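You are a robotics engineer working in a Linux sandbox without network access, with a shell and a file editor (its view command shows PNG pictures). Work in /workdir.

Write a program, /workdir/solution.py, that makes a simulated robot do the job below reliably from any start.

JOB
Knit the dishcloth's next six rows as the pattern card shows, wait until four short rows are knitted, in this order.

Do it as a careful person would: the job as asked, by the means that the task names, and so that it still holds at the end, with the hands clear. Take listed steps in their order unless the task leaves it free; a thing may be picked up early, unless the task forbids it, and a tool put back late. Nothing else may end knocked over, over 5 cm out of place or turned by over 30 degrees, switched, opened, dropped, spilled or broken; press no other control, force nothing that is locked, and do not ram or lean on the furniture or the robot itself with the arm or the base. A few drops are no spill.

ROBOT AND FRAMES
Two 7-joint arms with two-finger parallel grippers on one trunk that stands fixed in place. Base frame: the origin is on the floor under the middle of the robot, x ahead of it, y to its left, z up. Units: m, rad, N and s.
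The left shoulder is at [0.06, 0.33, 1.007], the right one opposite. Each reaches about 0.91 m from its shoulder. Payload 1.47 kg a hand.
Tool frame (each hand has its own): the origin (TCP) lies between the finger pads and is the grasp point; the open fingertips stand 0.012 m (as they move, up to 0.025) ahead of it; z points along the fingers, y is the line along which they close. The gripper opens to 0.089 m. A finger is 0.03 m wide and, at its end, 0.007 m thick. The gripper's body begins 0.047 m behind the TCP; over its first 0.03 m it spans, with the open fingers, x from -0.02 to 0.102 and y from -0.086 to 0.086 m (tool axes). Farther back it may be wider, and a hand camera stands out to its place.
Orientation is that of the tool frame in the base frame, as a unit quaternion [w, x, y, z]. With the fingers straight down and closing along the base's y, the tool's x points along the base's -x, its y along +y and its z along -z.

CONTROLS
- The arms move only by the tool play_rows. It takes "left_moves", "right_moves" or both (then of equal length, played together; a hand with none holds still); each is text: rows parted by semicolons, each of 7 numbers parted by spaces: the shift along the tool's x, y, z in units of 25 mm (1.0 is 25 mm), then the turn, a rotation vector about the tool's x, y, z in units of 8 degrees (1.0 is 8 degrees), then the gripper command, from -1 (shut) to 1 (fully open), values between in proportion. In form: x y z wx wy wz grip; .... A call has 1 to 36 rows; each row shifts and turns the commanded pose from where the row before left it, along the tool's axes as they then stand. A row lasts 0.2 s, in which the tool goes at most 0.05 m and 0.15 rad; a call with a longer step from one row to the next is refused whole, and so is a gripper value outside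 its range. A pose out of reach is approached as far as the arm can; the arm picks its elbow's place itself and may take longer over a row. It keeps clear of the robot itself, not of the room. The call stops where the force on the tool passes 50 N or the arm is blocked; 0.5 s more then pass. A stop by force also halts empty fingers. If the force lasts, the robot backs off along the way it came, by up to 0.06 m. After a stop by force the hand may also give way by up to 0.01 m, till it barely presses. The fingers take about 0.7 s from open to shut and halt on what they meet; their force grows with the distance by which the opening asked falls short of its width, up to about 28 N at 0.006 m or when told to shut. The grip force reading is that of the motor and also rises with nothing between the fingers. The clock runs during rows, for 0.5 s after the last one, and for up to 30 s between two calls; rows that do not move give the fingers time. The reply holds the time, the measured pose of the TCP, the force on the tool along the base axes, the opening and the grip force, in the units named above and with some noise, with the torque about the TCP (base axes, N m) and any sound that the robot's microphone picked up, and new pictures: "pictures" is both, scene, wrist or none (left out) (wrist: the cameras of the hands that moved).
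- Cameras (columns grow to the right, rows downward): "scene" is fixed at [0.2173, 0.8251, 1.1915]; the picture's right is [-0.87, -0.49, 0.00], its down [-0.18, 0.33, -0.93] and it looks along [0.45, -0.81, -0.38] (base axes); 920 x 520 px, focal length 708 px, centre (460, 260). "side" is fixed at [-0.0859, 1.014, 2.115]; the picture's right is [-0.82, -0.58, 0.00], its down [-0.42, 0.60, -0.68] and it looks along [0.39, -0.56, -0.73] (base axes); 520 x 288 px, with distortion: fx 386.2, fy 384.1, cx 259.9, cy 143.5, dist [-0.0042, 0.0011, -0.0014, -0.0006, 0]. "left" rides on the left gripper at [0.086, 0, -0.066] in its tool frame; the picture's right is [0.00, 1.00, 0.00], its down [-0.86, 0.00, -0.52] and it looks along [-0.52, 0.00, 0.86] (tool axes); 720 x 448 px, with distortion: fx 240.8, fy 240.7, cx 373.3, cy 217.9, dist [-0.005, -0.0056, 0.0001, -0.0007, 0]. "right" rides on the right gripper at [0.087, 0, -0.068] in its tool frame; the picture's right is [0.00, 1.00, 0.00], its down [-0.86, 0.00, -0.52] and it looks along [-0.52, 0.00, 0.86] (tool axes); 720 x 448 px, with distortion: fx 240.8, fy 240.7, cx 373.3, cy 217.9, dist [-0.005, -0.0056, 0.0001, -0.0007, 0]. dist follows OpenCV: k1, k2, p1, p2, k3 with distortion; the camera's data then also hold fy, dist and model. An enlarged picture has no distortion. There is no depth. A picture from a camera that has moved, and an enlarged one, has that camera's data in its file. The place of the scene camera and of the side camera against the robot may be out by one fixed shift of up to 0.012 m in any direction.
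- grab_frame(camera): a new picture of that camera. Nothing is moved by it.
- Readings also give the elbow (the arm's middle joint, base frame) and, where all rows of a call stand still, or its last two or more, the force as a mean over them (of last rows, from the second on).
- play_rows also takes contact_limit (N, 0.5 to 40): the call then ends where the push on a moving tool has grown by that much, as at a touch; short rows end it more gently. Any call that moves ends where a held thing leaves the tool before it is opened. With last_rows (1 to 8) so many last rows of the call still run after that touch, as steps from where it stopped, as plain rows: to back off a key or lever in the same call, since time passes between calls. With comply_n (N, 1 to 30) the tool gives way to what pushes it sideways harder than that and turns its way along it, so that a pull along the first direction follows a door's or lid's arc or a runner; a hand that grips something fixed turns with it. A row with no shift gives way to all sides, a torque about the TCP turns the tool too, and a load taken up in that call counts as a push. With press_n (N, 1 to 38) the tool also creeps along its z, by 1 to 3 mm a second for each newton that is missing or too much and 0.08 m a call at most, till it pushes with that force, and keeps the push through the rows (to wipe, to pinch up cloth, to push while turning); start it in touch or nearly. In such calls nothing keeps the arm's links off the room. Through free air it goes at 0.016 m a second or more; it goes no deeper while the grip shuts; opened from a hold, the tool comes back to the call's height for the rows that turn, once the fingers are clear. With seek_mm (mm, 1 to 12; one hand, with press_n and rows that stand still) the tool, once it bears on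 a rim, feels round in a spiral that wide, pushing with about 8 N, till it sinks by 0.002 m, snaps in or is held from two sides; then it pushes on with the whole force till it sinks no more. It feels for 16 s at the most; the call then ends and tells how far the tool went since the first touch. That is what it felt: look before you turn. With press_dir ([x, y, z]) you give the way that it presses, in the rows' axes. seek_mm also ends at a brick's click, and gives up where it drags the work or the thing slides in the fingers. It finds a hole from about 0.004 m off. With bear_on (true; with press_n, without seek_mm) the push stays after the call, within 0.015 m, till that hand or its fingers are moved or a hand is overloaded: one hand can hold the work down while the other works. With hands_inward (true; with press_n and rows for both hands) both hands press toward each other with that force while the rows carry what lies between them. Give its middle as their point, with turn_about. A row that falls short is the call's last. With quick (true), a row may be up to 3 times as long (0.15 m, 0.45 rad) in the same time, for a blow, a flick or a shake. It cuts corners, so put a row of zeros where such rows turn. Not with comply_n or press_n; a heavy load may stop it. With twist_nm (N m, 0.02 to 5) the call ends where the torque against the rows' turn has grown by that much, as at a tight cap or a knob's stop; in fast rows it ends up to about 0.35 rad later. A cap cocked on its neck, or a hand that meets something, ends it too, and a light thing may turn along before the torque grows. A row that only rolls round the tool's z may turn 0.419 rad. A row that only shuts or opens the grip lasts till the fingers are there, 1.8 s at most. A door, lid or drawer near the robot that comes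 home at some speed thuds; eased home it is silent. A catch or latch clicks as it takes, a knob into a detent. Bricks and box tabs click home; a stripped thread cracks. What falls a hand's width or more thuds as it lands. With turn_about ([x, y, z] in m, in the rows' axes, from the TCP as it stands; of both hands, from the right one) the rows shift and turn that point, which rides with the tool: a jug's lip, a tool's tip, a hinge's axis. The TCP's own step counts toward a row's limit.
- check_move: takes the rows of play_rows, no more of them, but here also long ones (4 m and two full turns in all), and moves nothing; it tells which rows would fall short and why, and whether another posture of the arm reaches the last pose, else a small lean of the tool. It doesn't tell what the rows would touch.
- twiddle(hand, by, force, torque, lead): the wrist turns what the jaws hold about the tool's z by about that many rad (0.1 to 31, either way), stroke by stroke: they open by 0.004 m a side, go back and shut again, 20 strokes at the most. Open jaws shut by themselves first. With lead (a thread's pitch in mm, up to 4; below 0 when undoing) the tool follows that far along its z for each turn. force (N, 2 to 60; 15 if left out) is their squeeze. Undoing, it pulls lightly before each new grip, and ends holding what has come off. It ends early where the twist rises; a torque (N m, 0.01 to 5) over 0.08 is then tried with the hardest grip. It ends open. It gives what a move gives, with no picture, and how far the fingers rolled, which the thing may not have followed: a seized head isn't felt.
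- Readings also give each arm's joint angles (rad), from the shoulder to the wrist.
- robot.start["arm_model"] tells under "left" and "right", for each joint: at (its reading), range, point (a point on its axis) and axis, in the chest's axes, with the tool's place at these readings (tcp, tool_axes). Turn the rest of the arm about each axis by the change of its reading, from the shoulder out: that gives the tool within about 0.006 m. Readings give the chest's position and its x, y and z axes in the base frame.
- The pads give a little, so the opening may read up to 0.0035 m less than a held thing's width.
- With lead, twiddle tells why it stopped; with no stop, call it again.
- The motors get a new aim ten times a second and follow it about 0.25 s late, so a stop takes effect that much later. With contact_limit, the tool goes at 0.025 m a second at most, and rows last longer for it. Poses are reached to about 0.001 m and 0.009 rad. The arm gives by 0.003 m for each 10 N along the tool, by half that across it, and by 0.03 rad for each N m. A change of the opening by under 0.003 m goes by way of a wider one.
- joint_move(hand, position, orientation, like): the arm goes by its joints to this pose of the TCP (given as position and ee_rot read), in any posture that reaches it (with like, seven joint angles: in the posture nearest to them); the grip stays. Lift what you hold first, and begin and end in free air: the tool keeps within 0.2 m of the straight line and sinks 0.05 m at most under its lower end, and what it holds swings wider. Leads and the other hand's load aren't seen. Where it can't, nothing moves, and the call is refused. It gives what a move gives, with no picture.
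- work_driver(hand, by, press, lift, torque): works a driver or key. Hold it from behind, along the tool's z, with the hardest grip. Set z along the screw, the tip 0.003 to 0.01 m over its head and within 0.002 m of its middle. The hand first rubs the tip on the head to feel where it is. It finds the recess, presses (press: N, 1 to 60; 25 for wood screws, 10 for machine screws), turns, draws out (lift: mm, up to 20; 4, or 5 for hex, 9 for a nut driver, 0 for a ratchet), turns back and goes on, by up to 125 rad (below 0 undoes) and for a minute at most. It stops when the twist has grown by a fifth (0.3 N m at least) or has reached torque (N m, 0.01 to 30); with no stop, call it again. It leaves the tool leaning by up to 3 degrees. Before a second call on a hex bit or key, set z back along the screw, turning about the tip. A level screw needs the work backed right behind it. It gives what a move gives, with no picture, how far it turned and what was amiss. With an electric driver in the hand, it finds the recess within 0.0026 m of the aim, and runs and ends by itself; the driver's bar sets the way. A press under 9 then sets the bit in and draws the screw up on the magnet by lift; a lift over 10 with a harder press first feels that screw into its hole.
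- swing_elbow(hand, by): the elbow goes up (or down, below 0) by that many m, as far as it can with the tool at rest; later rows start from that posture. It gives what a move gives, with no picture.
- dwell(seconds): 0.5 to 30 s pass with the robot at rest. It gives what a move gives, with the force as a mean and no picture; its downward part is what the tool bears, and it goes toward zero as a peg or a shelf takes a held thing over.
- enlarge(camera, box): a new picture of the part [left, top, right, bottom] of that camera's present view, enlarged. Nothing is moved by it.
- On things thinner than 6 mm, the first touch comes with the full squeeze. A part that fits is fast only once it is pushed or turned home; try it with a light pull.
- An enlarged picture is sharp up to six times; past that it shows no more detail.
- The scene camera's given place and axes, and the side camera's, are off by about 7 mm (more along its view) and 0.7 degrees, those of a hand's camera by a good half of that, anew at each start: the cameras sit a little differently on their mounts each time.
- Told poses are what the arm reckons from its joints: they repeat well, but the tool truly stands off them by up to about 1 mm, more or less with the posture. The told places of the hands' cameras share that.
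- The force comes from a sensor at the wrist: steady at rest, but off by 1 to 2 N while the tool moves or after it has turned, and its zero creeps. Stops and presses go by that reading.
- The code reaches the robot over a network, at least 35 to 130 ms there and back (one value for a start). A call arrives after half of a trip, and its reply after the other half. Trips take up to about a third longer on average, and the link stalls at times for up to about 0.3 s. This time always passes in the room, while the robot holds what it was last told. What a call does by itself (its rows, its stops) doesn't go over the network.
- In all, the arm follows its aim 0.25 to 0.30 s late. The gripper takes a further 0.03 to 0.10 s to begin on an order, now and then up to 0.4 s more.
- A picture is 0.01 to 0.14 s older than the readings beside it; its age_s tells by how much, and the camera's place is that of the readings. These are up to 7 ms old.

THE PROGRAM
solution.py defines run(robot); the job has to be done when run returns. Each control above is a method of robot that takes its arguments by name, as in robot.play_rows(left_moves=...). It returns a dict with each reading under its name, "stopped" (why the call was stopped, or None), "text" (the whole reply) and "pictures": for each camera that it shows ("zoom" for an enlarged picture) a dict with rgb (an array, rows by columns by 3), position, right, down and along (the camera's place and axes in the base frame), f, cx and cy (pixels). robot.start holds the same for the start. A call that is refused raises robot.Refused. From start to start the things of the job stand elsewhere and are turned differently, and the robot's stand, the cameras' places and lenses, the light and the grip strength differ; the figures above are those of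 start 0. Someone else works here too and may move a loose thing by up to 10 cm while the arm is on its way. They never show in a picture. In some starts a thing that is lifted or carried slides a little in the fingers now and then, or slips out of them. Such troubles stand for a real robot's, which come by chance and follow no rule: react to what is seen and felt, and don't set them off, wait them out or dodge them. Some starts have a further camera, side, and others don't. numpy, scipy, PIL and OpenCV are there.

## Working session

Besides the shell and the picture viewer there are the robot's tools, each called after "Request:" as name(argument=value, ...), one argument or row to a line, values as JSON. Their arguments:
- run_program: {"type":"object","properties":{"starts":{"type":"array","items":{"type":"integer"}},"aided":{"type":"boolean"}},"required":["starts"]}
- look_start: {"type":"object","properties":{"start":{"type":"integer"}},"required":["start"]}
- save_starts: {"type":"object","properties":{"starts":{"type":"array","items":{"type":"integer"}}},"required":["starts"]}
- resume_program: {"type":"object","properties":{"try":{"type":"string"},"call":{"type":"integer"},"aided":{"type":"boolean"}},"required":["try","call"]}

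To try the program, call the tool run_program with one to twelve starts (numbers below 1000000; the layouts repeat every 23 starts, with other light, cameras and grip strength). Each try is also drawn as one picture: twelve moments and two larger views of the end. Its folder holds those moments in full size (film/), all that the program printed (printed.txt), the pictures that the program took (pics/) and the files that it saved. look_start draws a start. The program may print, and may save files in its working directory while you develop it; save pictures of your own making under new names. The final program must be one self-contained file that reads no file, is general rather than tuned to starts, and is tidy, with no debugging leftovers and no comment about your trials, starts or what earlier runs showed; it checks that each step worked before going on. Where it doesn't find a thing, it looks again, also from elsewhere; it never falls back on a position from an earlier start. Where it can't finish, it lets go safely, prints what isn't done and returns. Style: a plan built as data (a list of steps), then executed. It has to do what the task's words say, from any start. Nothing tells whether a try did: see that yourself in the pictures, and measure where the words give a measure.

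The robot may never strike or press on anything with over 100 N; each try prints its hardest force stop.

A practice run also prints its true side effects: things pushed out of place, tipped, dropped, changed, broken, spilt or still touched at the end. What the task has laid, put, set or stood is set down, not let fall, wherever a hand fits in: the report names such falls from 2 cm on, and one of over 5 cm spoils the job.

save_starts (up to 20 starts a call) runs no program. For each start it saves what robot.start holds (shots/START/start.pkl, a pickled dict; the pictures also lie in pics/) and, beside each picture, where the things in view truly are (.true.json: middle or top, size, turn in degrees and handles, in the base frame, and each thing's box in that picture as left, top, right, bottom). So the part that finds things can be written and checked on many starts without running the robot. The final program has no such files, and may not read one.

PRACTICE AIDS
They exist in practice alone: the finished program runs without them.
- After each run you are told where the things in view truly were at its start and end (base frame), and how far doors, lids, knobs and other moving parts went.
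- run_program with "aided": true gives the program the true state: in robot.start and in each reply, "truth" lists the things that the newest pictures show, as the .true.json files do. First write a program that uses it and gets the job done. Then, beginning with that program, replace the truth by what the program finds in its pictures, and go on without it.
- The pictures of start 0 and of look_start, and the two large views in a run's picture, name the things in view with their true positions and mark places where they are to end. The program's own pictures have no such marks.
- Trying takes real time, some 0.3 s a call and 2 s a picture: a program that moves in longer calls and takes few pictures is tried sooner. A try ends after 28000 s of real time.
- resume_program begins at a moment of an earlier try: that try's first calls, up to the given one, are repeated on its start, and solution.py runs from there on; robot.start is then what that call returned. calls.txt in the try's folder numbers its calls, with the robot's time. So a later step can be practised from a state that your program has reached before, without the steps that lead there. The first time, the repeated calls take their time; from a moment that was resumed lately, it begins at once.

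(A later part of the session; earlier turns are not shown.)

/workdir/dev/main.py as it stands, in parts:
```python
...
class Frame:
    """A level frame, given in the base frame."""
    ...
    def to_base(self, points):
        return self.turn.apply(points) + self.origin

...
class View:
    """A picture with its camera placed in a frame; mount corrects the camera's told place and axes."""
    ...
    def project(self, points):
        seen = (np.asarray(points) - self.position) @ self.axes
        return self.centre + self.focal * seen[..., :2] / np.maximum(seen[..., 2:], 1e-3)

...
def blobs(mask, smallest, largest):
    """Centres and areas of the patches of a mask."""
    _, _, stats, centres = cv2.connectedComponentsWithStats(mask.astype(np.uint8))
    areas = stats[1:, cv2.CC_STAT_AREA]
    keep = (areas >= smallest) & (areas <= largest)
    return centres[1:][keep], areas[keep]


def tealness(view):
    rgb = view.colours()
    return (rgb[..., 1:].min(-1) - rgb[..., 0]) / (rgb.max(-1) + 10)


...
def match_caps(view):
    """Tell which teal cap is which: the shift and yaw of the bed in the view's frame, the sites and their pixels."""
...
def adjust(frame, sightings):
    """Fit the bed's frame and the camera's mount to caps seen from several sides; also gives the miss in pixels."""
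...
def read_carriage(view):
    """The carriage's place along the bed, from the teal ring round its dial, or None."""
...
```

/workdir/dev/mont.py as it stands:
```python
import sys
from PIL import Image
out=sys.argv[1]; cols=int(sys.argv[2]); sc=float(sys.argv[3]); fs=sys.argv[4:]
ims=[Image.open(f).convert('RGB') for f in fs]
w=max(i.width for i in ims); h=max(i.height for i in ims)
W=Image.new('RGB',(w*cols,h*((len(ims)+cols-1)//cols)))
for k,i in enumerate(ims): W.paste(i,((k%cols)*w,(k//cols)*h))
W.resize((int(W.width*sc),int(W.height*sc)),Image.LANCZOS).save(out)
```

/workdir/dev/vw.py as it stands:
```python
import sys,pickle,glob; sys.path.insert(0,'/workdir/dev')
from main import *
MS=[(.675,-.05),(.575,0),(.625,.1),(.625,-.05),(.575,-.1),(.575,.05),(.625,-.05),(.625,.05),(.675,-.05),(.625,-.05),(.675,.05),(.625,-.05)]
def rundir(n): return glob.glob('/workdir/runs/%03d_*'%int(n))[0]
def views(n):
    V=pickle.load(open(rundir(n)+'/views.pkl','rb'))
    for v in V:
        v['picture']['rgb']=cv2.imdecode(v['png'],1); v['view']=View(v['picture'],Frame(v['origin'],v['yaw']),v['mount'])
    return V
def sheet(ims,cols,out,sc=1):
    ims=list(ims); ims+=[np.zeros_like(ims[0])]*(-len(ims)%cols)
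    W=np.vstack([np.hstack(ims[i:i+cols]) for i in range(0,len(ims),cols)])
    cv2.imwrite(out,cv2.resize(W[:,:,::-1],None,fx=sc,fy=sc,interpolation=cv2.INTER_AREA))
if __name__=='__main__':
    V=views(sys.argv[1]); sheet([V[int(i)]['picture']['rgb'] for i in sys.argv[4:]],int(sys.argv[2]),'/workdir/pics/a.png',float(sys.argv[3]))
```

Request:
run_program(
  starts=[0,24,25,27,28,30,33,3],
  aided=true,
)

```text
start 0: the program ran to its end; ended at 27 s after 23 calls; force stops 0; side effects: none; picture: runs/013_start0/film.png
truly, at the start (base frame, m): knitting machine middle [0.675, -0.05, 0.736], turned -90.0 degrees; fortieth right needle middle [0.705, -0.307, 0.795], slid to 0.0 (shut 0.0, open 0.07); forty-first right needle middle [0.705, -0.313, 0.795], slid to 0.0 (shut 0.0, open 0.07); thirty-ninth right needle middle [0.705, -0.3, 0.795], slid to 0.0 (shut 0.0, open 0.07); forty-second right needle middle [0.705, -0.32, 0.795], slid to 0.0 (shut 0.0, open 0.07); thirty-eighth right needle middle [0.705, -0.294, 0.795], slid to 0.0 (shut 0.0, open 0.07); forty-third right needle middle [0.705, -0.326, 0.795], slid to 0.0 (shut 0.0, open 0.07); thirty-seventh right needle middle [0.706, -0.287, 0.795], slid to 0.0 (shut 0.0, open 0.07); forty-fourth right needle middle [0.705, -0.333, 0.795], slid to 0.0 (shut 0.0, open 0.07); thirty-sixth right needle middle [0.706, -0.281, 0.795], slid to 0.0 (shut 0.0, open 0.07); forty-fifth right needle middle [0.705, -0.339, 0.795], slid to 0.0 (shut 0.0, open 0.07); thirty-fifth right needle middle [0.706, -0.274, 0.795], slid to 0.0 (shut 0.0, open 0.07); forty-sixth right needle middle [0.705, -0.346, 0.795], slid to 0.0 (shut 0.0, open 0.07); thirty-fourth right needle middle [0.706,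 -0.268, 0.795], slid to 0.0 (shut 0.0, open 0.07); forty-seventh right needle middle [0.705, -0.352, 0.795], slid to 0.0 (shut 0.0, open 0.07); thirty-third right needle middle [0.706, -0.261, 0.795], slid to 0.0 (shut 0.0, open 0.07)
truly, at the end (base frame, m): knitting machine middle [0.675, -0.05, 0.736], turned -90.0 degrees; ninth left needle middle [0.636, 0.005, 0.795], slid to 0.0695 (shut 0.0, open 0.07); eighth left needle middle [0.636, -0.001, 0.795], slid to 0.0695 (shut 0.0, open 0.07); tenth left needle middle [0.636, 0.012, 0.795], slid to 0.0695 (shut 0.0, open 0.07); seventh left needle middle [0.636, -0.008, 0.795], slid to 0.0695 (shut 0.0, open 0.07); eleventh left needle middle [0.636, 0.018, 0.795], slid to 0.0695 (shut 0.0, open 0.07); sixth left needle middle [0.636, -0.014, 0.795], slid to 0.0695 (shut 0.0, open 0.07); twelfth left needle middle [0.636, 0.025, 0.795], slid to 0.0695 (shut 0.0, open 0.07); fifth left needle middle [0.636, -0.021, 0.795], slid to 0.0695 (shut 0.0, open 0.07); thirteenth left needle middle [0.636, 0.031, 0.795], slid to 0.0695 (shut 0.0, open 0.07); fourth left needle middle [0.636, -0.027, 0.795], slid to 0.0695 (shut 0.0, open 0.07); fourteenth left needle middle [0.636, 0.038, 0.795], slid to 0.0695 (shut 0.0, open 0.07); third left needle middle [0.636, -0.034, 0.795], slid to 0.0695 (shut 0.0, open 0.07); second left needle middle [0.636, -0.04, 0.795], slid to 0.0695 (shut 0.0, open 0.07); first left needle middle [0.636, -0.047, 0.795], slid to 0.0695 (shut 0.0, open 0.07); first right needle middle [0.706, -0.053, 0.795], slid to 0.0 (shut 0.0, open 0.07)
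truly, parts that move: fortieth right needle slides from 0 (shut) to 70 (open) mm: 0 at the start, 0 to 0 on the way, 0 at the end; forty-first right needle slides from 0 (shut) to 70 (open) mm: 0 at the start, 0 to 0 on the way, 0 at the end; thirty-ninth right needle slides from 0 (shut) to 70 (open) mm: 0 at the start, 0 to 0 on the way, 0 at the end; forty-second right needle slides from 0 (shut) to 70 (open) mm: 0 at the start, 0 to 0 on the way, 0 at the end; thirty-eighth right needle slides from 0 (shut) to 70 (open) mm: 0 at the start, 0 to 0 on the way, 0 at the end; forty-third right needle slides from 0 (shut) to 70 (open) mm: 0 at the start, 0 to 0 on the way, 0 at the end; thirty-seventh right needle slides from 0 (shut) to 70 (open) mm: 0 at the start, 0 to 0 on the way, 0 at the end; forty-fourth right needle slides from 0 (shut) to 70 (open) mm: 0 at the start, 0 to 0 on the way, 0 at the end

start 24: the program crashed; ended at 0 s after 0 calls; force stops 0; side effects: none; picture: runs/013_start24/film.png
truly, at the start (base frame, m): knitting machine middle [0.575, 0.0, 0.736], turned -90.0 degrees; forty-fifth right needle middle [0.605, -0.289, 0.795], slid to 0.0 (shut 0.0, open 0.07); forty-fourth right needle middle [0.606, -0.283, 0.795], slid to 0.0 (shut 0.0, open 0.07); forty-sixth right needle middle [0.605, -0.296, 0.795], slid to 0.0 (shut 0.0, open 0.07); forty-third right needle middle [0.606, -0.276, 0.795], slid to 0.0 (shut 0.0, open 0.07); forty-seventh right needle middle [0.605, -0.302, 0.795], slid to 0.0 (shut 0.0, open 0.07); forty-second right needle middle [0.606, -0.27, 0.795], slid to 0.0 (shut 0.0, open 0.07); forty-eighth right needle middle [0.605, -0.309, 0.795], slid to 0.0 (shut 0.0, open 0.07); forty-first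 right needle middle [0.606, -0.263, 0.795], slid to 0.0 (shut 0.0, open 0.07); forty-ninth right needle middle [0.605, -0.315, 0.795], slid to 0.0 (shut 0.0, open 0.07); fortieth right needle middle [0.606, -0.257, 0.795], slid to 0.0 (shut 0.0, open 0.07); fiftieth right needle middle [0.605, -0.322, 0.795], slid to 0.0 (shut 0.0, open 0.07); thirty-ninth right needle middle [0.606, -0.25, 0.795], slid to 0.0 (shut 0.0, open 0.07); fifty-first right needle middle [0.605, -0.328, 0.795], slid to 0.0 (shut 0.0, open 0.07); thirty-eighth right needle middle [0.606, -0.244, 0.795], slid to 0.0 (shut 0.0, open 0.07); fifty-second right needle middle [0.605, -0.335, 0.795], slid to 0.0 (shut 0.0, open 0.07)
truly, at the end (base frame, m): knitting machine middle [0.575, 0.0, 0.736], turned -90.0 degrees; forty-fifth right needle middle [0.605, -0.289, 0.795], slid to 0.0 (shut 0.0, open 0.07); forty-fourth right needle middle [0.606, -0.283, 0.795], slid to 0.0 (shut 0.0, open 0.07); forty-sixth right needle middle [0.605, -0.296, 0.795], slid to 0.0 (shut 0.0, open 0.07); forty-third right needle middle [0.606, -0.276, 0.795], slid to 0.0 (shut 0.0, open 0.07); forty-seventh right needle middle [0.605, -0.302, 0.795], slid to 0.0 (shut 0.0, open 0.07); forty-second right needle middle [0.606, -0.27, 0.795], slid to 0.0 (shut 0.0, open 0.07); forty-eighth right needle middle [0.605, -0.309, 0.795], slid to 0.0 (shut 0.0, open 0.07); forty-first right needle middle [0.606, -0.263, 0.795], slid to 0.0 (shut 0.0, open 0.07); forty-ninth right needle middle [0.605, -0.315, 0.795], slid to 0.0 (shut 0.0, open 0.07); fortieth right needle middle [0.606, -0.257, 0.795], slid to 0.0 (shut 0.0, open 0.07); fiftieth right needle middle [0.605, -0.322, 0.795], slid to 0.0 (shut 0.0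, open 0.07); thirty-ninth right needle middle [0.606, -0.25, 0.795], slid to 0.0 (shut 0.0, open 0.07); fifty-first right needle middle [0.605, -0.328, 0.795], slid to 0.0 (shut 0.0, open 0.07); thirty-eighth right needle middle [0.606, -0.244, 0.795], slid to 0.0 (shut 0.0, open 0.07); fifty-second right needle middle [0.605, -0.335, 0.795], slid to 0.0 (shut 0.0, open 0.07)
truly, parts that move: forty-fifth right needle slides from 0 (shut) to 70 (open) mm: 0 at the start, 0 to 0 on the way, 0 at the end; forty-fourth right needle slides from 0 (shut) to 70 (open) mm: 0 at the start, 0 to 0 on the way, 0 at the end; forty-sixth right needle slides from 0 (shut) to 70 (open) mm: 0 at the start, 0 to 0 on the way, 0 at the end; forty-third right needle slides from 0 (shut) to 70 (open) mm: 0 at the start, 0 to 0 on the way, 0 at the end; forty-seventh right needle slides from 0 (shut) to 70 (open) mm: 0 at the start, 0 to 0 on the way, 0 at the end; forty-second right needle slides from 0 (shut) to 70 (open) mm: 0 at the start, 0 to 0 on the way, 0 at the end; forty-eighth right needle slides from 0 (shut) to 70 (open) mm: 0 at the start, 0 to 0 on the way, 0 at the end; forty-first right needle slides from 0 (shut) to 70 (open) mm: 0 at the start, 0 to 0 on the way, 0 at the end
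Traceback (most recent call last):
  File "solution.py", line 585, in run
    p=knitting_places([View(x,Frame()) for x in next(k.searches())])[0]
      ~~~~~~~~~~~~~~~~~~~~~~~~~~~~~~~~~~~~~~~~~~~~~~~~~~~~~~~~~~~~~~^^^
IndexError: list index out of range

start 25: the program ran to its end; ended at 26 s after 23 calls; force stops 0; side effects: none; picture: runs/013_start25/film.png
truly, at the start (base frame, m): knitting machine middle [0.625, 0.1, 0.736], turned -90.0 degrees; stitch dial middle [0.601, 0.376, 0.834], turned to 120.0 degrees (shut 0.0, open 240.0); carriage handle middle [0.637, 0.376, 0.861], turned to 0.0 degrees (shut 0.0, open 80.0); carriage middle [0.594, 0.376, 0.813], slid to -0.276 (shut -0.44, open 0.44); right hold lever middle [0.637, 0.297, 0.805], slid to 0.0 (shut 0.0, open 0.013); fourteenth left needle middle [0.586, 0.188, 0.795], slid to 0.0695 (shut 0.0, open 0.07); thirteenth left needle middle [0.586, 0.181, 0.795], slid to 0.0695 (shut 0.0, open 0.07); twelfth left needle middle [0.586, 0.175, 0.795], slid to 0.0695 (shut 0.0, open 0.07); eleventh left needle middle [0.586, 0.168, 0.795], slid to 0.0695 (shut 0.0, open 0.07); right slip lever middle [0.663, 0.277, 0.816], slid to 0.0 (shut 0.0, open 0.013); tenth left needle middle [0.586, 0.162, 0.795], slid to 0.0695 (shut 0.0, open 0.07); ninth left needle middle [0.586, 0.155, 0.795], slid to 0.0695 (shut 0.0, open 0.07); eighth left needle middle [0.586, 0.149, 0.795], slid to 0.0695 (shut 0.0, open 0.07); seventh left needle middle [0.586, 0.142, 0.795], slid to 0.0695 (shut 0.0, open 0.07); twenty-third left needle middle [0.656, 0.246, 0.795], slid to 0.0 (shut 0.0, open 0.07); thirty-ninth right needle middle [0.656, -0.15, 0.795], slid to 0.0 (shut 0.0, open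 0.07)
truly, at the end (base frame, m): knitting machine middle [0.625, 0.1, 0.736], turned -90.0 degrees; eighth left needle middle [0.586, 0.149, 0.795], slid to 0.0695 (shut 0.0, open 0.07); ninth left needle middle [0.586, 0.155, 0.795], slid to 0.0695 (shut 0.0, open 0.07); seventh left needle middle [0.586, 0.142, 0.795], slid to 0.0695 (shut 0.0, open 0.07); tenth left needle middle [0.586, 0.162, 0.795], slid to 0.0695 (shut 0.0, open 0.07); sixth left needle middle [0.586, 0.136, 0.795], slid to 0.0695 (shut 0.0, open 0.07); eleventh left needle middle [0.586, 0.168, 0.795], slid to 0.0695 (shut 0.0, open 0.07); fifth left needle middle [0.586, 0.129, 0.795], slid to 0.0695 (shut 0.0, open 0.07); twelfth left needle middle [0.586, 0.175, 0.795], slid to 0.0695 (shut 0.0, open 0.07); fourth left needle middle [0.586, 0.123, 0.795], slid to 0.0695 (shut 0.0, open 0.07); thirteenth left needle middle [0.586, 0.181, 0.795], slid to 0.0695 (shut 0.0, open 0.07); third left needle middle [0.586, 0.116, 0.795], slid to 0.0695 (shut 0.0, open 0.07); fourteenth left needle middle [0.586, 0.188, 0.795], slid to 0.0695 (shut 0.0, open 0.07); second left needle middle [0.586, 0.11, 0.795], slid to 0.0695 (shut 0.0, open 0.07); first left needle middle [0.586, 0.103, 0.795], slid to 0.0695 (shut 0.0, open 0.07); first right needle middle [0.656, 0.097, 0.795], slid to 0.0 (shut 0.0, open 0.07)
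truly, parts that move: stitch dial turns from 0 (shut) to 240 (open) degrees: 120 at the start, 120 to 120 on the way, 120 at the end; carriage handle turns from 0 (shut) to 80 (open) degrees: 0 at the start, 0 to 0 on the way, 0 at the end; carriage slides from -440 (shut) to 440 (open) mm: -276 at the start, -276 to -276 on the way, -276 at the end; right hold lever slides from 0 (shut) to 13 (open) mm: 0 at the start, 0 to 0 on the way, 0 at the end; fourteenth left needle slides from 0 (shut) to 70 (open) mm: 69.5 at the start, 69.5 to 69.5 on the way, 69.5 at the end; thirteenth left needle slides from 0 (shut) to 70 (open) mm: 69.5 at the start, 69.5 to 69.5 on the way, 69.5 at the end; twelfth left needle slides from 0 (shut) to 70 (open) mm: 69.5 at the start, 69.5 to 69.5 on the way, 69.5 at the end; eleventh left needle slides from 0 (shut) to 70 (open) mm: 69.5 at the start, 69.5 to 69.5 on the way, 69.5 at the end

start 27: the program ran to its end; ended at 27 s after 23 calls; force stops 0; side effects: none; picture: runs/013_start27/film.png
truly, at the start (base frame, m): knitting machine middle [0.575, -0.1, 0.736], turned -90.0 degrees; stitch dial middle [0.551, 0.176, 0.834], turned to 120.0 degrees (shut 0.0, open 240.0); carriage handle middle [0.587, 0.176, 0.861], turned to 0.0 degrees (shut 0.0, open 80.0); carriage middle [0.544, 0.176, 0.813], slid to -0.276 (shut -0.44, open 0.44); right hold lever middle [0.587, 0.097, 0.805], slid to 0.0 (shut 0.0, open 0.013); thirty-first right needle middle [0.605, -0.298, 0.795], slid to 0.0 (shut 0.0, open 0.07); thirtieth right needle middle [0.605, -0.292, 0.795], slid to 0.0 (shut 0.0, open 0.07); thirty-second right needle middle [0.605, -0.305, 0.795], slid to 0.0 (shut 0.0, open 0.07);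 twenty-ninth right needle middle [0.606, -0.285, 0.795], slid to 0.0 (shut 0.0, open 0.07); thirty-third right needle middle [0.605, -0.311, 0.795], slid to 0.0 (shut 0.0, open 0.07); twenty-eighth right needle middle [0.606, -0.279, 0.795], slid to 0.0 (shut 0.0, open 0.07); thirty-fourth right needle middle [0.605, -0.318, 0.795], slid to 0.0 (shut 0.0, open 0.07); twenty-seventh right needle middle [0.606, -0.272, 0.795], slid to 0.0 (shut 0.0, open 0.07); thirty-fifth right needle middle [0.605, -0.324, 0.795], slid to 0.0 (shut 0.0, open 0.07); twenty-sixth right needle middle [0.606, -0.266, 0.795], slid to 0.0 (shut 0.0, open 0.07); thirty-sixth right needle middle [0.605, -0.331, 0.795], slid to 0.0 (shut 0.0, open 0.07)
truly, at the end (base frame, m): knitting machine middle [0.575, -0.1, 0.736], turned -90.0 degrees; eighth left needle middle [0.536, -0.051, 0.795], slid to 0.0695 (shut 0.0, open 0.07); seventh left needle middle [0.536, -0.058, 0.795], slid to 0.0695 (shut 0.0, open 0.07); ninth left needle middle [0.536, -0.045, 0.795], slid to 0.0695 (shut 0.0, open 0.07); sixth left needle middle [0.536, -0.064, 0.795], slid to 0.0695 (shut 0.0, open 0.07); tenth left needle middle [0.536, -0.038, 0.795], slid to 0.0695 (shut 0.0, open 0.07); fifth left needle middle [0.536, -0.071, 0.795], slid to 0.0695 (shut 0.0, open 0.07); eleventh left needle middle [0.536, -0.032, 0.795], slid to 0.0695 (shut 0.0, open 0.07); fourth left needle middle [0.536, -0.077, 0.795], slid to 0.0695 (shut 0.0, open 0.07); twelfth left needle middle [0.536, -0.025, 0.795], slid to 0.0695 (shut 0.0, open 0.07); third left needle middle [0.536, -0.084, 0.795], slid to 0.0695 (shut 0.0, open 0.07); thirteenth left needle middle [0.536, -0.019, 0.795], slid to 0.0695 (shut 0.0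, open 0.07); second left needle middle [0.536, -0.09, 0.795], slid to 0.0695 (shut 0.0, open 0.07); fourteenth left needle middle [0.536, -0.012, 0.795], slid to 0.0695 (shut 0.0, open 0.07); first left needle middle [0.536, -0.097, 0.795], slid to 0.0695 (shut 0.0, open 0.07); fifteenth left needle middle [0.583, -0.006, 0.795], slid to 0.0225 (shut 0.0, open 0.07)
truly, parts that move: stitch dial turns from 0 (shut) to 240 (open) degrees: 120 at the start, 120 to 120 on the way, 120 at the end; carriage handle turns from 0 (shut) to 80 (open) degrees: 0 at the start, 0 to 0 on the way, 0 at the end; carriage slides from -440 (shut) to 440 (open) mm: -276 at the start, -276 to -276 on the way, -276 at the end; right hold lever slides from 0 (shut) to 13 (open) mm: 0 at the start, 0 to 0 on the way, 0 at the end; thirty-first right needle slides from 0 (shut) to 70 (open) mm: 0 at the start, 0 to 0 on the way, 0 at the end; thirtieth right needle slides from 0 (shut) to 70 (open) mm: 0 at the start, 0 to 0 on the way, 0 at the end; thirty-second right needle slides from 0 (shut) to 70 (open) mm: 0 at the start, 0 to 0 on the way, 0 at the end; twenty-ninth right needle slides from 0 (shut) to 70 (open) mm: 0 at the start, 0 to 0 on the way, 0 at the end

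start 28: the program ran to its end; ended at 26 s after 23 calls; force stops 0; side effects: none; picture: runs/013_start28/film.png
truly, at the start (base frame, m): knitting machine middle [0.575, 0.05, 0.736], turned -90.0 degrees; carriage handle middle [0.587, 0.326, 0.861], turned to 0.0 degrees (shut 0.0, open 80.0); stitch dial middle [0.551, 0.326, 0.834], turned to 120.0 degrees (shut 0.0, open 240.0); carriage middle [0.544, 0.326, 0.813], slid to -0.276 (shut -0.44, open 0.44); thirty-fourth right needle middle [0.606, -0.168, 0.795], slid to 0.0 (shut 0.0, open 0.07); thirty-fifth right needle middle [0.606, -0.174, 0.795], slid to 0.0 (shut 0.0, open 0.07); thirty-third right needle middle [0.606, -0.161, 0.795], slid to 0.0 (shut 0.0, open 0.07); thirty-sixth right needle middle [0.606, -0.181, 0.795], slid to 0.0 (shut 0.0, open 0.07); thirty-second right needle middle [0.606, -0.155, 0.795], slid to 0.0 (shut 0.0, open 0.07); thirty-seventh right needle middle [0.606, -0.187, 0.795], slid to 0.0 (shut 0.0, open 0.07); thirty-first right needle middle [0.606, -0.148, 0.795], slid to 0.0 (shut 0.0, open 0.07); thirty-eighth right needle middle [0.606, -0.194, 0.795], slid to 0.0 (shut 0.0, open 0.07); thirtieth right needle middle [0.606, -0.142, 0.795], slid to 0.0 (shut 0.0, open 0.07); thirty-ninth right needle middle [0.606, -0.2, 0.795], slid to 0.0 (shut 0.0, open 0.07); twenty-ninth right needle middle [0.606, -0.135, 0.795], slid to 0.0 (shut 0.0, open 0.07); fortieth right needle middle [0.606, -0.207, 0.795], slid to 0.0 (shut 0.0, open 0.07)
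truly, at the end (base frame, m): knitting machine middle [0.575, 0.05, 0.736], turned -90.0 degrees; ninth left needle middle [0.536, 0.105, 0.795], slid to 0.0695 (shut 0.0, open 0.07); eighth left needle middle [0.536, 0.099, 0.795], slid to 0.0695 (shut 0.0, open 0.07); tenth left needle middle [0.536, 0.112, 0.795], slid to 0.0695 (shut 0.0, open 0.07); seventh left needle middle [0.536, 0.092, 0.795], slid to 0.0695 (shut 0.0, open 0.07); eleventh left needle middle [0.536, 0.118, 0.795], slid to 0.0695 (shut 0.0, open 0.07); sixth left needle middle [0.536, 0.086, 0.795], slid to 0.0695 (shut 0.0, open 0.07); twelfth left needle middle [0.536, 0.125, 0.795], slid to 0.0695 (shut 0.0, open 0.07); fifth left needle middle [0.536, 0.079, 0.795], slid to 0.0695 (shut 0.0, open 0.07); thirteenth left needle middle [0.536, 0.131, 0.795], slid to 0.0695 (shut 0.0, open 0.07); fourth left needle middle [0.536, 0.073, 0.795], slid to 0.0695 (shut 0.0, open 0.07); fourteenth left needle middle [0.536, 0.138, 0.795], slid to 0.0695 (shut 0.0, open 0.07); third left needle middle [0.536, 0.066, 0.795], slid to 0.0695 (shut 0.0, open 0.07); second left needle middle [0.536, 0.06, 0.795], slid to 0.0695 (shut 0.0, open 0.07); first left needle middle [0.536, 0.053, 0.795], slid to 0.0695 (shut 0.0, open 0.07); first right needle middle [0.606, 0.047, 0.795], slid to 0.0 (shut 0.0, open 0.07)
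truly, parts that move: carriage handle turns from 0 (shut) to 80 (open) degrees: 0 at the start, 0 to 0 on the way, 0 at the end; stitch dial turns from 0 (shut) to 240 (open) degrees: 120 at the start, 120 to 120 on the way, 120 at the end; carriage slides from -440 (shut) to 440 (open) mm: -276 at the start, -276 to -276 on the way, -276 at the end; thirty-fourth right needle slides from 0 (shut) to 70 (open) mm: 0 at the start, 0 to 0 on the way, 0 at the end; thirty-fifth right needle slides from 0 (shut) to 70 (open) mm: 0 at the start, 0 to 0 on the way, 0 at the end; thirty-third right needle slides from 0 (shut) to 70 (open) mm: 0 at the start, 0 to 0 on the way, 0 at the end; thirty-sixth right needle slides from 0 (shut) to 70 (open) mm: 0 at the start, 0 to 0 on the way, 0 at the end; thirty-second right needle slides from 0 (shut) to 70 (open) mm: 0 at the start, 0 to 0 on the way, 0 at the end

start 30: the program ran to its end; ended at 28 s after 23 calls; force stops 0; side effects: none; picture: runs/013_start30/film.png
truly, at the start (base frame, m): knitting machine middle [0.625, 0.05, 0.736], turned -90.0 degrees; stitch dial middle [0.601, 0.326, 0.834], turned to 120.0 degrees (shut 0.0, open 240.0); carriage handle middle [0.637, 0.326, 0.861], turned to 0.0 degrees (shut 0.0, open 80.0); carriage middle [0.594, 0.326, 0.813], slid to -0.276 (shut -0.44, open 0.44); right hold lever middle [0.637, 0.247, 0.805], slid to 0.0 (shut 0.0, open 0.013); fourteenth left needle middle [0.586, 0.138, 0.795], slid to 0.0695 (shut 0.0, open 0.07); thirteenth left needle middle [0.586, 0.131, 0.795], slid to 0.0695 (shut 0.0, open 0.07); twelfth left needle middle [0.586, 0.125, 0.795], slid to 0.0695 (shut 0.0, open 0.07); right slip lever middle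 [0.663, 0.227, 0.816], slid to 0.0 (shut 0.0, open 0.013); eleventh left needle middle [0.586, 0.118, 0.795], slid to 0.0695 (shut 0.0, open 0.07); tenth left needle middle [0.586, 0.112, 0.795], slid to 0.0695 (shut 0.0, open 0.07); ninth left needle middle [0.586, 0.105, 0.795], slid to 0.0695 (shut 0.0, open 0.07); twenty-eighth left needle middle [0.656, 0.229, 0.795], slid to 0.0 (shut 0.0, open 0.07); twenty-seventh left needle middle [0.656, 0.222, 0.795], slid to 0.0 (shut 0.0, open 0.07); twenty-sixth left needle middle [0.656, 0.216, 0.795], slid to 0.0 (shut 0.0, open 0.07); twenty-fifth left needle middle [0.656, 0.209, 0.795], slid to 0.0 (shut 0.0, open 0.07)
truly, at the end (base frame, m): knitting machine middle [0.625, 0.05, 0.736], turned -90.0 degrees; seventh left needle middle [0.586, 0.092, 0.795], slid to 0.0695 (shut 0.0, open 0.07); eighth left needle middle [0.586, 0.099, 0.795], slid to 0.0695 (shut 0.0, open 0.07); sixth left needle middle [0.586, 0.086, 0.795], slid to 0.0695 (shut 0.0, open 0.07); ninth left needle middle [0.586, 0.105, 0.795], slid to 0.0695 (shut 0.0, open 0.07); fifth left needle middle [0.586, 0.079, 0.795], slid to 0.0695 (shut 0.0, open 0.07); tenth left needle middle [0.586, 0.112, 0.795], slid to 0.0695 (shut 0.0, open 0.07); fourth left needle middle [0.586, 0.073, 0.795], slid to 0.0695 (shut 0.0, open 0.07); eleventh left needle middle [0.586, 0.118, 0.795], slid to 0.0695 (shut 0.0, open 0.07); third left needle middle [0.586, 0.066, 0.795], slid to 0.0695 (shut 0.0, open 0.07); twelfth left needle middle [0.586, 0.125, 0.795], slid to 0.0695 (shut 0.0, open 0.07); second left needle middle [0.586, 0.06, 0.795], slid to 0.0695 (shut 0.0, open 0.07); thirteenth left needle middle [0.586, 0.131, 0.795], slid to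 0.0695 (shut 0.0, open 0.07); first left needle middle [0.586, 0.053, 0.795], slid to 0.0695 (shut 0.0, open 0.07); fourteenth left needle middle [0.586, 0.138, 0.795], slid to 0.0695 (shut 0.0, open 0.07); first right needle middle [0.656, 0.047, 0.795], slid to 0.0 (shut 0.0, open 0.07)
truly, parts that move: stitch dial turns from 0 (shut) to 240 (open) degrees: 120 at the start, 120 to 120 on the way, 120 at the end; carriage handle turns from 0 (shut) to 80 (open) degrees: 0 at the start, 0 to 0 on the way, 0 at the end; carriage slides from -440 (shut) to 440 (open) mm: -276 at the start, -276 to -276 on the way, -276 at the end; right hold lever slides from 0 (shut) to 13 (open) mm: 0 at the start, 0 to 0 on the way, 0 at the end; fourteenth left needle slides from 0 (shut) to 70 (open) mm: 69.5 at the start, 69.5 to 69.5 on the way, 69.5 at the end; thirteenth left needle slides from 0 (shut) to 70 (open) mm: 69.5 at the start, 69.5 to 69.5 on the way, 69.5 at the end; twelfth left needle slides from 0 (shut) to 70 (open) mm: 69.5 at the start, 69.5 to 69.5 on the way, 69.5 at the end; right slip lever slides from 0 (shut) to 13 (open) mm: 0 at the start, 0 to 0 on the way, 0 at the end

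start 33: the program ran to its end; ended at 27 s after 23 calls; force stops 0; side effects: none; picture: runs/013_start33/film.png
truly, at the start (base frame, m): knitting machine middle [0.675, 0.05, 0.736], turned -90.0 degrees; stitch dial middle [0.651, 0.326, 0.834], turned to 120.0 degrees (shut 0.0, open 240.0); twenty-ninth right needle middle [0.706, -0.135, 0.795], slid to 0.0 (shut 0.0, open 0.07); thirty-first right needle middle [0.706, -0.148, 0.795], slid to 0.0 (shut 0.0, open 0.07); twenty-eighth right needle middle [0.706, -0.129, 0.795], slid to 0.0 (shut 0.0, open 0.07); twenty-seventh right needle middle [0.706, -0.122, 0.795], slid to 0.0 (shut 0.0, open 0.07); thirty-third right needle middle [0.706, -0.161, 0.795], slid to 0.0 (shut 0.0, open 0.07); thirty-fifth right needle middle [0.706, -0.174, 0.795], slid to 0.0 (shut 0.0, open 0.07); twenty-fourth right needle middle [0.706, -0.103, 0.795], slid to 0.0 (shut 0.0, open 0.07); thirty-sixth right needle middle [0.706, -0.181, 0.795], slid to 0.0 (shut 0.0, open 0.07); carriage handle middle [0.687, 0.326, 0.861], turned to 0.0 degrees (shut 0.0, open 80.0); carriage middle [0.644, 0.326, 0.813], slid to -0.276 (shut -0.44, open 0.44); first left needle middle [0.636, 0.053, 0.795], slid to 0.0695 (shut 0.0, open 0.07); second left needle middle [0.636, 0.06, 0.795], slid to 0.0695 (shut 0.0, open 0.07); third left needle middle [0.636, 0.066, 0.795], slid to 0.0695 (shut 0.0, open 0.07); fourteenth left needle middle [0.636, 0.138, 0.795], slid to 0.0695 (shut 0.0, open 0.07)
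truly, at the end (base frame, m): knitting machine middle [0.675, 0.05, 0.736], turned -90.0 degrees; eighth left needle middle [0.636, 0.099, 0.795], slid to 0.0695 (shut 0.0, open 0.07); ninth left needle middle [0.636, 0.105, 0.795], slid to 0.0695 (shut 0.0, open 0.07); seventh left needle middle [0.636, 0.092, 0.795], slid to 0.0695 (shut 0.0, open 0.07); tenth left needle middle [0.636, 0.112, 0.795], slid to 0.0695 (shut 0.0, open 0.07); sixth left needle middle [0.636, 0.086, 0.795], slid to 0.0695 (shut 0.0, open 0.07); eleventh left needle middle [0.636, 0.118, 0.795], slid to 0.0695 (shut 0.0, open 0.07); fifth left needle middle [0.636, 0.079, 0.795], slid to 0.0695 (shut 0.0, open 0.07); twelfth left needle middle [0.636, 0.125, 0.795], slid to 0.0695 (shut 0.0, open 0.07); fourth left needle middle [0.636, 0.073, 0.795], slid to 0.0695 (shut 0.0, open 0.07); thirteenth left needle middle [0.636, 0.131, 0.795], slid to 0.0695 (shut 0.0, open 0.07); third left needle middle [0.636, 0.066, 0.795], slid to 0.0695 (shut 0.0, open 0.07); fourteenth left needle middle [0.636, 0.138, 0.795], slid to 0.0695 (shut 0.0, open 0.07); second left needle middle [0.636, 0.06, 0.795], slid to 0.0695 (shut 0.0, open 0.07); first left needle middle [0.636, 0.053, 0.795], slid to 0.0695 (shut 0.0, open 0.07); first right needle middle [0.706, 0.047, 0.795], slid to 0.0 (shut 0.0, open 0.07)
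truly, parts that move: stitch dial turns from 0 (shut) to 240 (open) degrees: 120 at the start, 120 to 120 on the way, 120 at the end; twenty-ninth right needle slides from 0 (shut) to 70 (open) mm: 0 at the start, 0 to 0 on the way, 0 at the end; thirty-first right needle slides from 0 (shut) to 70 (open) mm: 0 at the start, 0 to 0 on the way, 0 at the end; twenty-eighth right needle slides from 0 (shut) to 70 (open) mm: 0 at the start, 0 to 0 on the way, 0 at the end; twenty-seventh right needle slides from 0 (shut) to 70 (open) mm: 0 at the start, 0 to 0 on the way, 0 at the end; thirty-third right needle slides from 0 (shut) to 70 (open) mm: 0 at the start, 0 to 0 on the way, 0 at the end; thirty-fifth right needle slides from 0 (shut) to 70 (open) mm: 0 at the start, 0 to 0 on the way, 0 at the end; twenty-fourth right needle slides from 0 (shut) to 70 (open) mm: 0 at the start, 0 to 0 on the way, 0 at the end

start 3: the program ran to its end; ended at 26 s after 23 calls; force stops 0; side effects: none; picture: runs/013_start3/film.png
truly, at the start (base frame, m): knitting machine middle [0.625, -0.05, 0.736], turned -90.0 degrees; stitch dial middle [0.601, 0.226, 0.834], turned to 120.0 degrees (shut 0.0, open 240.0); carriage handle middle [0.637, 0.226, 0.861], turned to 0.0 degrees (shut 0.0, open 80.0); carriage middle [0.594, 0.226, 0.813], slid to -0.276 (shut -0.44, open 0.44); twenty-fourth right needle middle [0.656, -0.203, 0.795], slid to 0.0 (shut 0.0, open 0.07); twenty-fifth right needle middle [0.656, -0.209, 0.795], slid to 0.0 (shut 0.0, open 0.07); twenty-third right needle middle [0.656, -0.196, 0.795], slid to 0.0 (shut 0.0, open 0.07); twenty-sixth right needle middle [0.656, -0.216, 0.795], slid to 0.0 (shut 0.0, open 0.07);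 twenty-second right needle middle [0.656, -0.19, 0.795], slid to 0.0 (shut 0.0, open 0.07); twenty-seventh right needle middle [0.656, -0.222, 0.795], slid to 0.0 (shut 0.0, open 0.07); twenty-first right needle middle [0.656, -0.183, 0.795], slid to 0.0 (shut 0.0, open 0.07); twenty-eighth right needle middle [0.656, -0.229, 0.795], slid to 0.0 (shut 0.0, open 0.07); twentieth right needle middle [0.656, -0.177, 0.795], slid to 0.0 (shut 0.0, open 0.07); twenty-ninth right needle middle [0.656, -0.235, 0.795], slid to 0.0 (shut 0.0, open 0.07); nineteenth right needle middle [0.656, -0.17, 0.795], slid to 0.0 (shut 0.0, open 0.07); thirtieth right needle middle [0.656, -0.242, 0.795], slid to 0.0 (shut 0.0, open 0.07)
truly, at the end (base frame, m): knitting machine middle [0.625, -0.05, 0.736], turned -90.0 degrees; ninth left needle middle [0.586, 0.005, 0.795], slid to 0.0695 (shut 0.0, open 0.07); eighth left needle middle [0.586, -0.001, 0.795], slid to 0.0695 (shut 0.0, open 0.07); tenth left needle middle [0.586, 0.012, 0.795], slid to 0.0695 (shut 0.0, open 0.07); seventh left needle middle [0.586, -0.008, 0.795], slid to 0.0695 (shut 0.0, open 0.07); eleventh left needle middle [0.586, 0.018, 0.795], slid to 0.0695 (shut 0.0, open 0.07); sixth left needle middle [0.586, -0.014, 0.795], slid to 0.0695 (shut 0.0, open 0.07); twelfth left needle middle [0.586, 0.025, 0.795], slid to 0.0695 (shut 0.0, open 0.07); fifth left needle middle [0.586, -0.021, 0.795], slid to 0.0695 (shut 0.0, open 0.07); thirteenth left needle middle [0.586, 0.031, 0.795], slid to 0.0695 (shut 0.0, open 0.07); fourth left needle middle [0.586, -0.027, 0.795], slid to 0.0695 (shut 0.0, open 0.07); fourteenth left needle middle [0.586, 0.038, 0.795], slid to 0.0695 (shut 0.0, open 0.07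); third left needle middle [0.586, -0.034, 0.795], slid to 0.0695 (shut 0.0, open 0.07); second left needle middle [0.586, -0.04, 0.795], slid to 0.0695 (shut 0.0, open 0.07); first left needle middle [0.586, -0.047, 0.795], slid to 0.0695 (shut 0.0, open 0.07); first right needle middle [0.656, -0.053, 0.795], slid to 0.0 (shut 0.0, open 0.07)
truly, parts that move: stitch dial turns from 0 (shut) to 240 (open) degrees: 120 at the start, 120 to 120 on the way, 120 at the end; carriage handle turns from 0 (shut) to 80 (open) degrees: 0 at the start, 0 to 0 on the way, 0 at the end; carriage slides from -440 (shut) to 440 (open) mm: -276 at the start, -276 to -276 on the way, -276 at the end; twenty-fourth right needle slides from 0 (shut) to 70 (open) mm: 0 at the start, 0 to 0 on the way, 0 at the end; twenty-fifth right needle slides from 0 (shut) to 70 (open) mm: 0 at the start, 0 to 0 on the way, 0 at the end; twenty-third right needle slides from 0 (shut) to 70 (open) mm: 0 at the start, 0 to 0 on the way, 0 at the end; twenty-sixth right needle slides from 0 (shut) to 70 (open) mm: 0 at the start, 0 to 0 on the way, 0 at the end; twenty-second right needle slides from 0 (shut) to 70 (open) mm: 0 at the start, 0 to 0 on the way, 0 at the end
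```

```bash
cd /workdir && python dev/mont.py pics/b.png 3 0.6 runs/013_start24/pics/000_{left,right,scene}.png
sed -i "s|^def rundir.*|def rundir(n): return n if '/' in str(n) else glob.glob('/workdir/runs/%03d_*'%int(n))[0]|" dev/vw.py
cat > dev/t3.py <<'EOF'
from vw import *
import itertools
np.set_printoptions(precision=1,suppress=True,linewidth=200)
D={}
for s in (0,25,27,28,30,33,3):
    V=views(f'/workdir/runs/013_start{s}'); true=np.array([MS[s%23][0]-.002,MS[s%23][1],.804])
    M=[match_caps(v['view']) for v in V[:9]]
    S=[m and (v['picture'],m[2],m[3]) for v,m in zip(V,M)]
    f=Frame(V[1]['origin'],V[1]['yaw']); D[s]=(f,S,true)
    b,mt,e=adjust(f,[x for x in S if x])
    print(s,[m and len(m[2]) for m in M],'first',M[0][0]*1000,'all',(b.origin-true)*1000,round(np.degrees(b.yaw),2),mt*1000,round(e,2))
for sub in [(1,2,8),(1,3,8),(1,2,3,8),(1,2,6,8),(2,6,8),(2,5,8),(1,2,5,8),(2,3,6,7,8),(2,5,7,8),(2,5,6,7,8),(0,2,5,6,7,8)]:
    E=[]
    for s,(f,S,true) in D.items():
        b,mt,e=adjust(f,[S[i] for i in sub if S[i]]); E.append([*(b.to_base([.047,.02,0])-true-[.047,.02,0])*1000,e])
    print(sub,'mean',np.mean(E,0),'std',np.std(E,0),'max',np.abs(E).max(0))
EOF
cd dev; python t3.py
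```

```text
0 [23, 20, 20, 12, None, 20, 21, 15, 20] first [-1.2 11.4 15. ] all [-0.5 -0.2 -0.7] -0.04 [ -1.   -5.6 -11.6  -6.4  -0.2  -8.6] 0.39
25 [21, 20, 20, 16, 13, 15, 21, 15, 20] first [-0.1 -7.1 -1. ] all [ 0.9  0.2 -1. ] -0.01 [-0.1  1.  -1.9  1.7 -0.8 -1.8] 0.45
27 [22, 20, 20, 12, None, 18, 21, 14, 20] first [11.8 -8.2 -7. ] all [-0.4  0.5 -1.7] 0.04 [-0.2 -2.  -4.1 -0.   6.5 -0. ] 0.48
28 [28, 20, 20, 16, None, 15, 20, 17, 20] first [ 18.4  24.5 -32. ] all [-0.7 -0.1 -0.6] 0.02 [-2.9 -1.7 -4.1 -2.1 -3.5  5.5] 0.4
30 [20, 20, 20, 17, 13, 17, 22, 20, 20] first [-21.6   4.4  30. ] all [-0.2 -0.1  0.4] 0.28 [ 5.6 -0.9  5.2 -3.1 -5.4  6.1] 1.05
33 [26, 20, 20, 17, 13, 15, 20, None, 20] first [-3.8 31.4 -1. ] all [-0.2  0.2 -1.2] -0.09 [-4.  -1.1 -2.8  0.1  6.1  5.9] 0.31
3 [22, 20, 20, 16, 13, 17, 20, 20, 20] first [ 4.9 -2.4 -4. ] all [-1.1 -0.4 -1.1] -0.22 [ 0.6 -0.  -2.5  2.2 -6.4  2.4] 0.37
(1, 2, 8) mean [ 1.5  0.1 -0.   0.3] std [2.9 0.5 1.3 0. ] max [6.5 0.8 2.5 0.3]
(1, 3, 8) mean [-0.4 -0.1 -1.8  0.4] std [0.7 0.2 3.  0.2] max [1.4 0.5 4.9 0.7]
(1, 2, 3, 8) mean [-0.5 -0.1 -0.9  0.3] std [0.6 0.2 0.5 0.1] max [1.  0.6 1.5 0.7]
(1, 2, 6, 8) mean [-0.2  0.2 -0.8  0.4] std [0.6 0.7 0.5 0.1] max [1.3 1.3 1.5 0.5]
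(2, 6, 8) mean [ 0.1  0.1 -0.9  0.4] std [0.8 0.5 0.5 0.1] max [1.7 0.9 1.7 0.5]
(2, 5, 8) mean [-0.3  0.  -1.   0.3] std [0.5 0.3 0.5 0. ] max [1.1 0.6 2.  0.4]
(1, 2, 5, 8) mean [-0.5  0.  -0.9  0.3] std [0.7 0.3 0.6 0. ] max [1.3 0.6 1.5 0.3]
(2, 3, 6, 7, 8) mean [-0.3 -0.  -0.8  0.5] std [0.6 0.4 0.6 0.2] max [1.  0.7 1.5 0.9]
(2, 5, 7, 8) mean [-0.3 -0.  -0.9  0.3] std [0.6 0.3 0.7 0.1] max [1.1 0.6 1.9 0.6]
(2, 5, 6, 7, 8) mean [-0.3 -0.  -0.8  0.4] std [0.6 0.3 0.6 0.1] max [1.  0.6 1.5 0.8]
(0, 2, 5, 6, 7, 8) mean [-0.2 -0.  -0.9  0.5] std [0.6 0.3 0.5 0.2] max [1.  0.7 1.6 0.9]
```

View /workdir/pics/b.png

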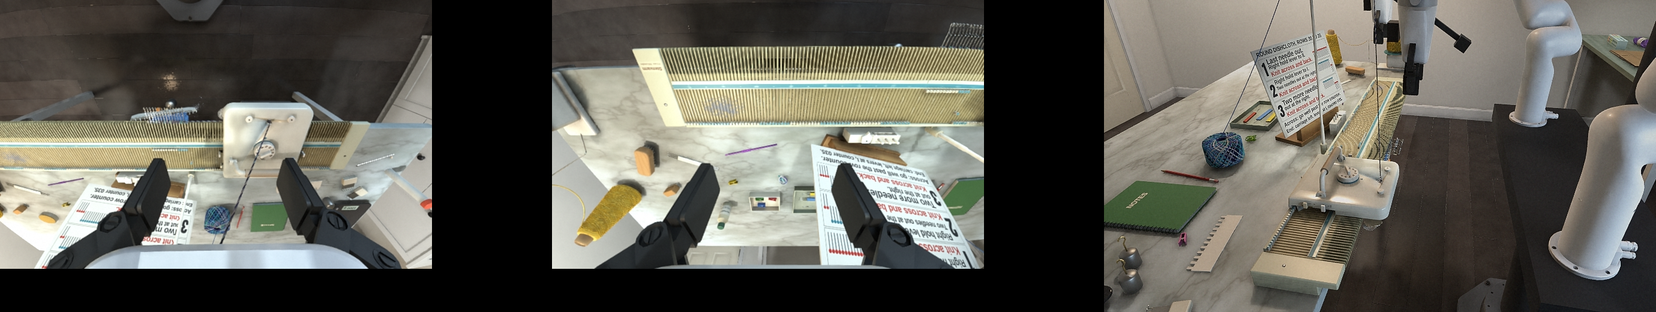

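```bash
cd /workdir && cat > dev/t4.py <<'EOF'
from vw import *
np.set_printoptions(precision=2,suppress=True,linewidth=200)
ims=[]
for s in (0,25,27,28,30,33,3):
    V=views(f'/workdir/runs/013_start{s}')
    M=[match_caps(v['view']) for v in V[:9]]
    S=[m and (v['picture'],m[2],m[3]) for v,m in zip(V,M)]
    b,mt,e=adjust(Frame(V[1]['origin'],V[1]['yaw']),[S[i] for i in (2,5,8)])
    print(s,np.array([np.sqrt(np.mean((View(x[0],b,mt).project(x[1])-x[2])**2)) if x else 0 for x in S]),end=' ')
    t=tealness(V[8]['view']); t=ndimage.maximum_filter(t,5); px=M[8][3].round().astype(int); q=t[px[:,1],px[:,0]]; print('teal',q.min().round(2),q.max().round(2),end=' ')
    t=tealness(V[0]['view']); t=ndimage.maximum_filter(t,5); px=M[0][3].round().astype(int); q=t[px[:,1],px[:,0]]; print('far',q.min().round(2),q.max().round(2),np.sort(blobs(ndimage.binary_fill_holes(tealness(V[0]['view'])>.12),5,900)[1])[-22::4], read_carriage(View(V[9]['picture'],b,mt)))
    if s in (25,28,30):
        for i in (2,5):
            im=np.array(V[i]['picture']['rgb'])
            for p in M[i][3]: cv2.circle(im,tuple(int(x) for x in p.round()),3,(255,0,0),-1)
            ims.append(im)
sheet(ims,2,'/workdir/pics/a.png',0.7)
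EOF
cd dev; python t4.py
```

```text
0 [0.75 0.3  0.27 0.47 0.   0.3  0.72 0.35 0.24] teal 0.31 0.35 far 0.27 0.36 [ 48  53  75  95 146 805] 0.2771250000000007
25 [0.79 0.51 0.29 0.97 0.48 0.25 0.67 0.69 0.26] teal 0.26 0.33 far 0.23 0.3 [ 29  31  33  39  59 130] 0.2771250000000007
27 [0.86 0.84 0.26 0.68 0.   0.34 0.93 0.27 0.27] teal 0.26 0.34 far 0.25 0.29 [ 46  47  53  84 102 288] 0.27675000000000066
28 [0.72 0.36 0.29 0.57 0.   0.46 0.44 0.55 0.32] teal 0.29 0.35 far 0.22 0.3 [ 29  30  31  37  65 253] 0.27625000000000066
30 [1.46 0.74 0.25 2.06 1.06 0.38 1.99 1.55 0.29] teal 0.28 0.32 far 0.27 0.31 [43 44 45 47 58 88] 0.27637500000000065
33 [0.77 0.57 0.22 1.04 1.03 0.25 0.66 0.   0.22] teal 0.24 0.28 far 0.19 0.27 [ 28  29  30  38  56 222] 0.2756666666666673
3 [0.75 0.3  0.31 0.63 0.8  0.45 0.92 0.56 0.24] teal 0.27 0.32 far 0.26 0.3 [46 46 47 53 77 95] 0.2770000000000007
```

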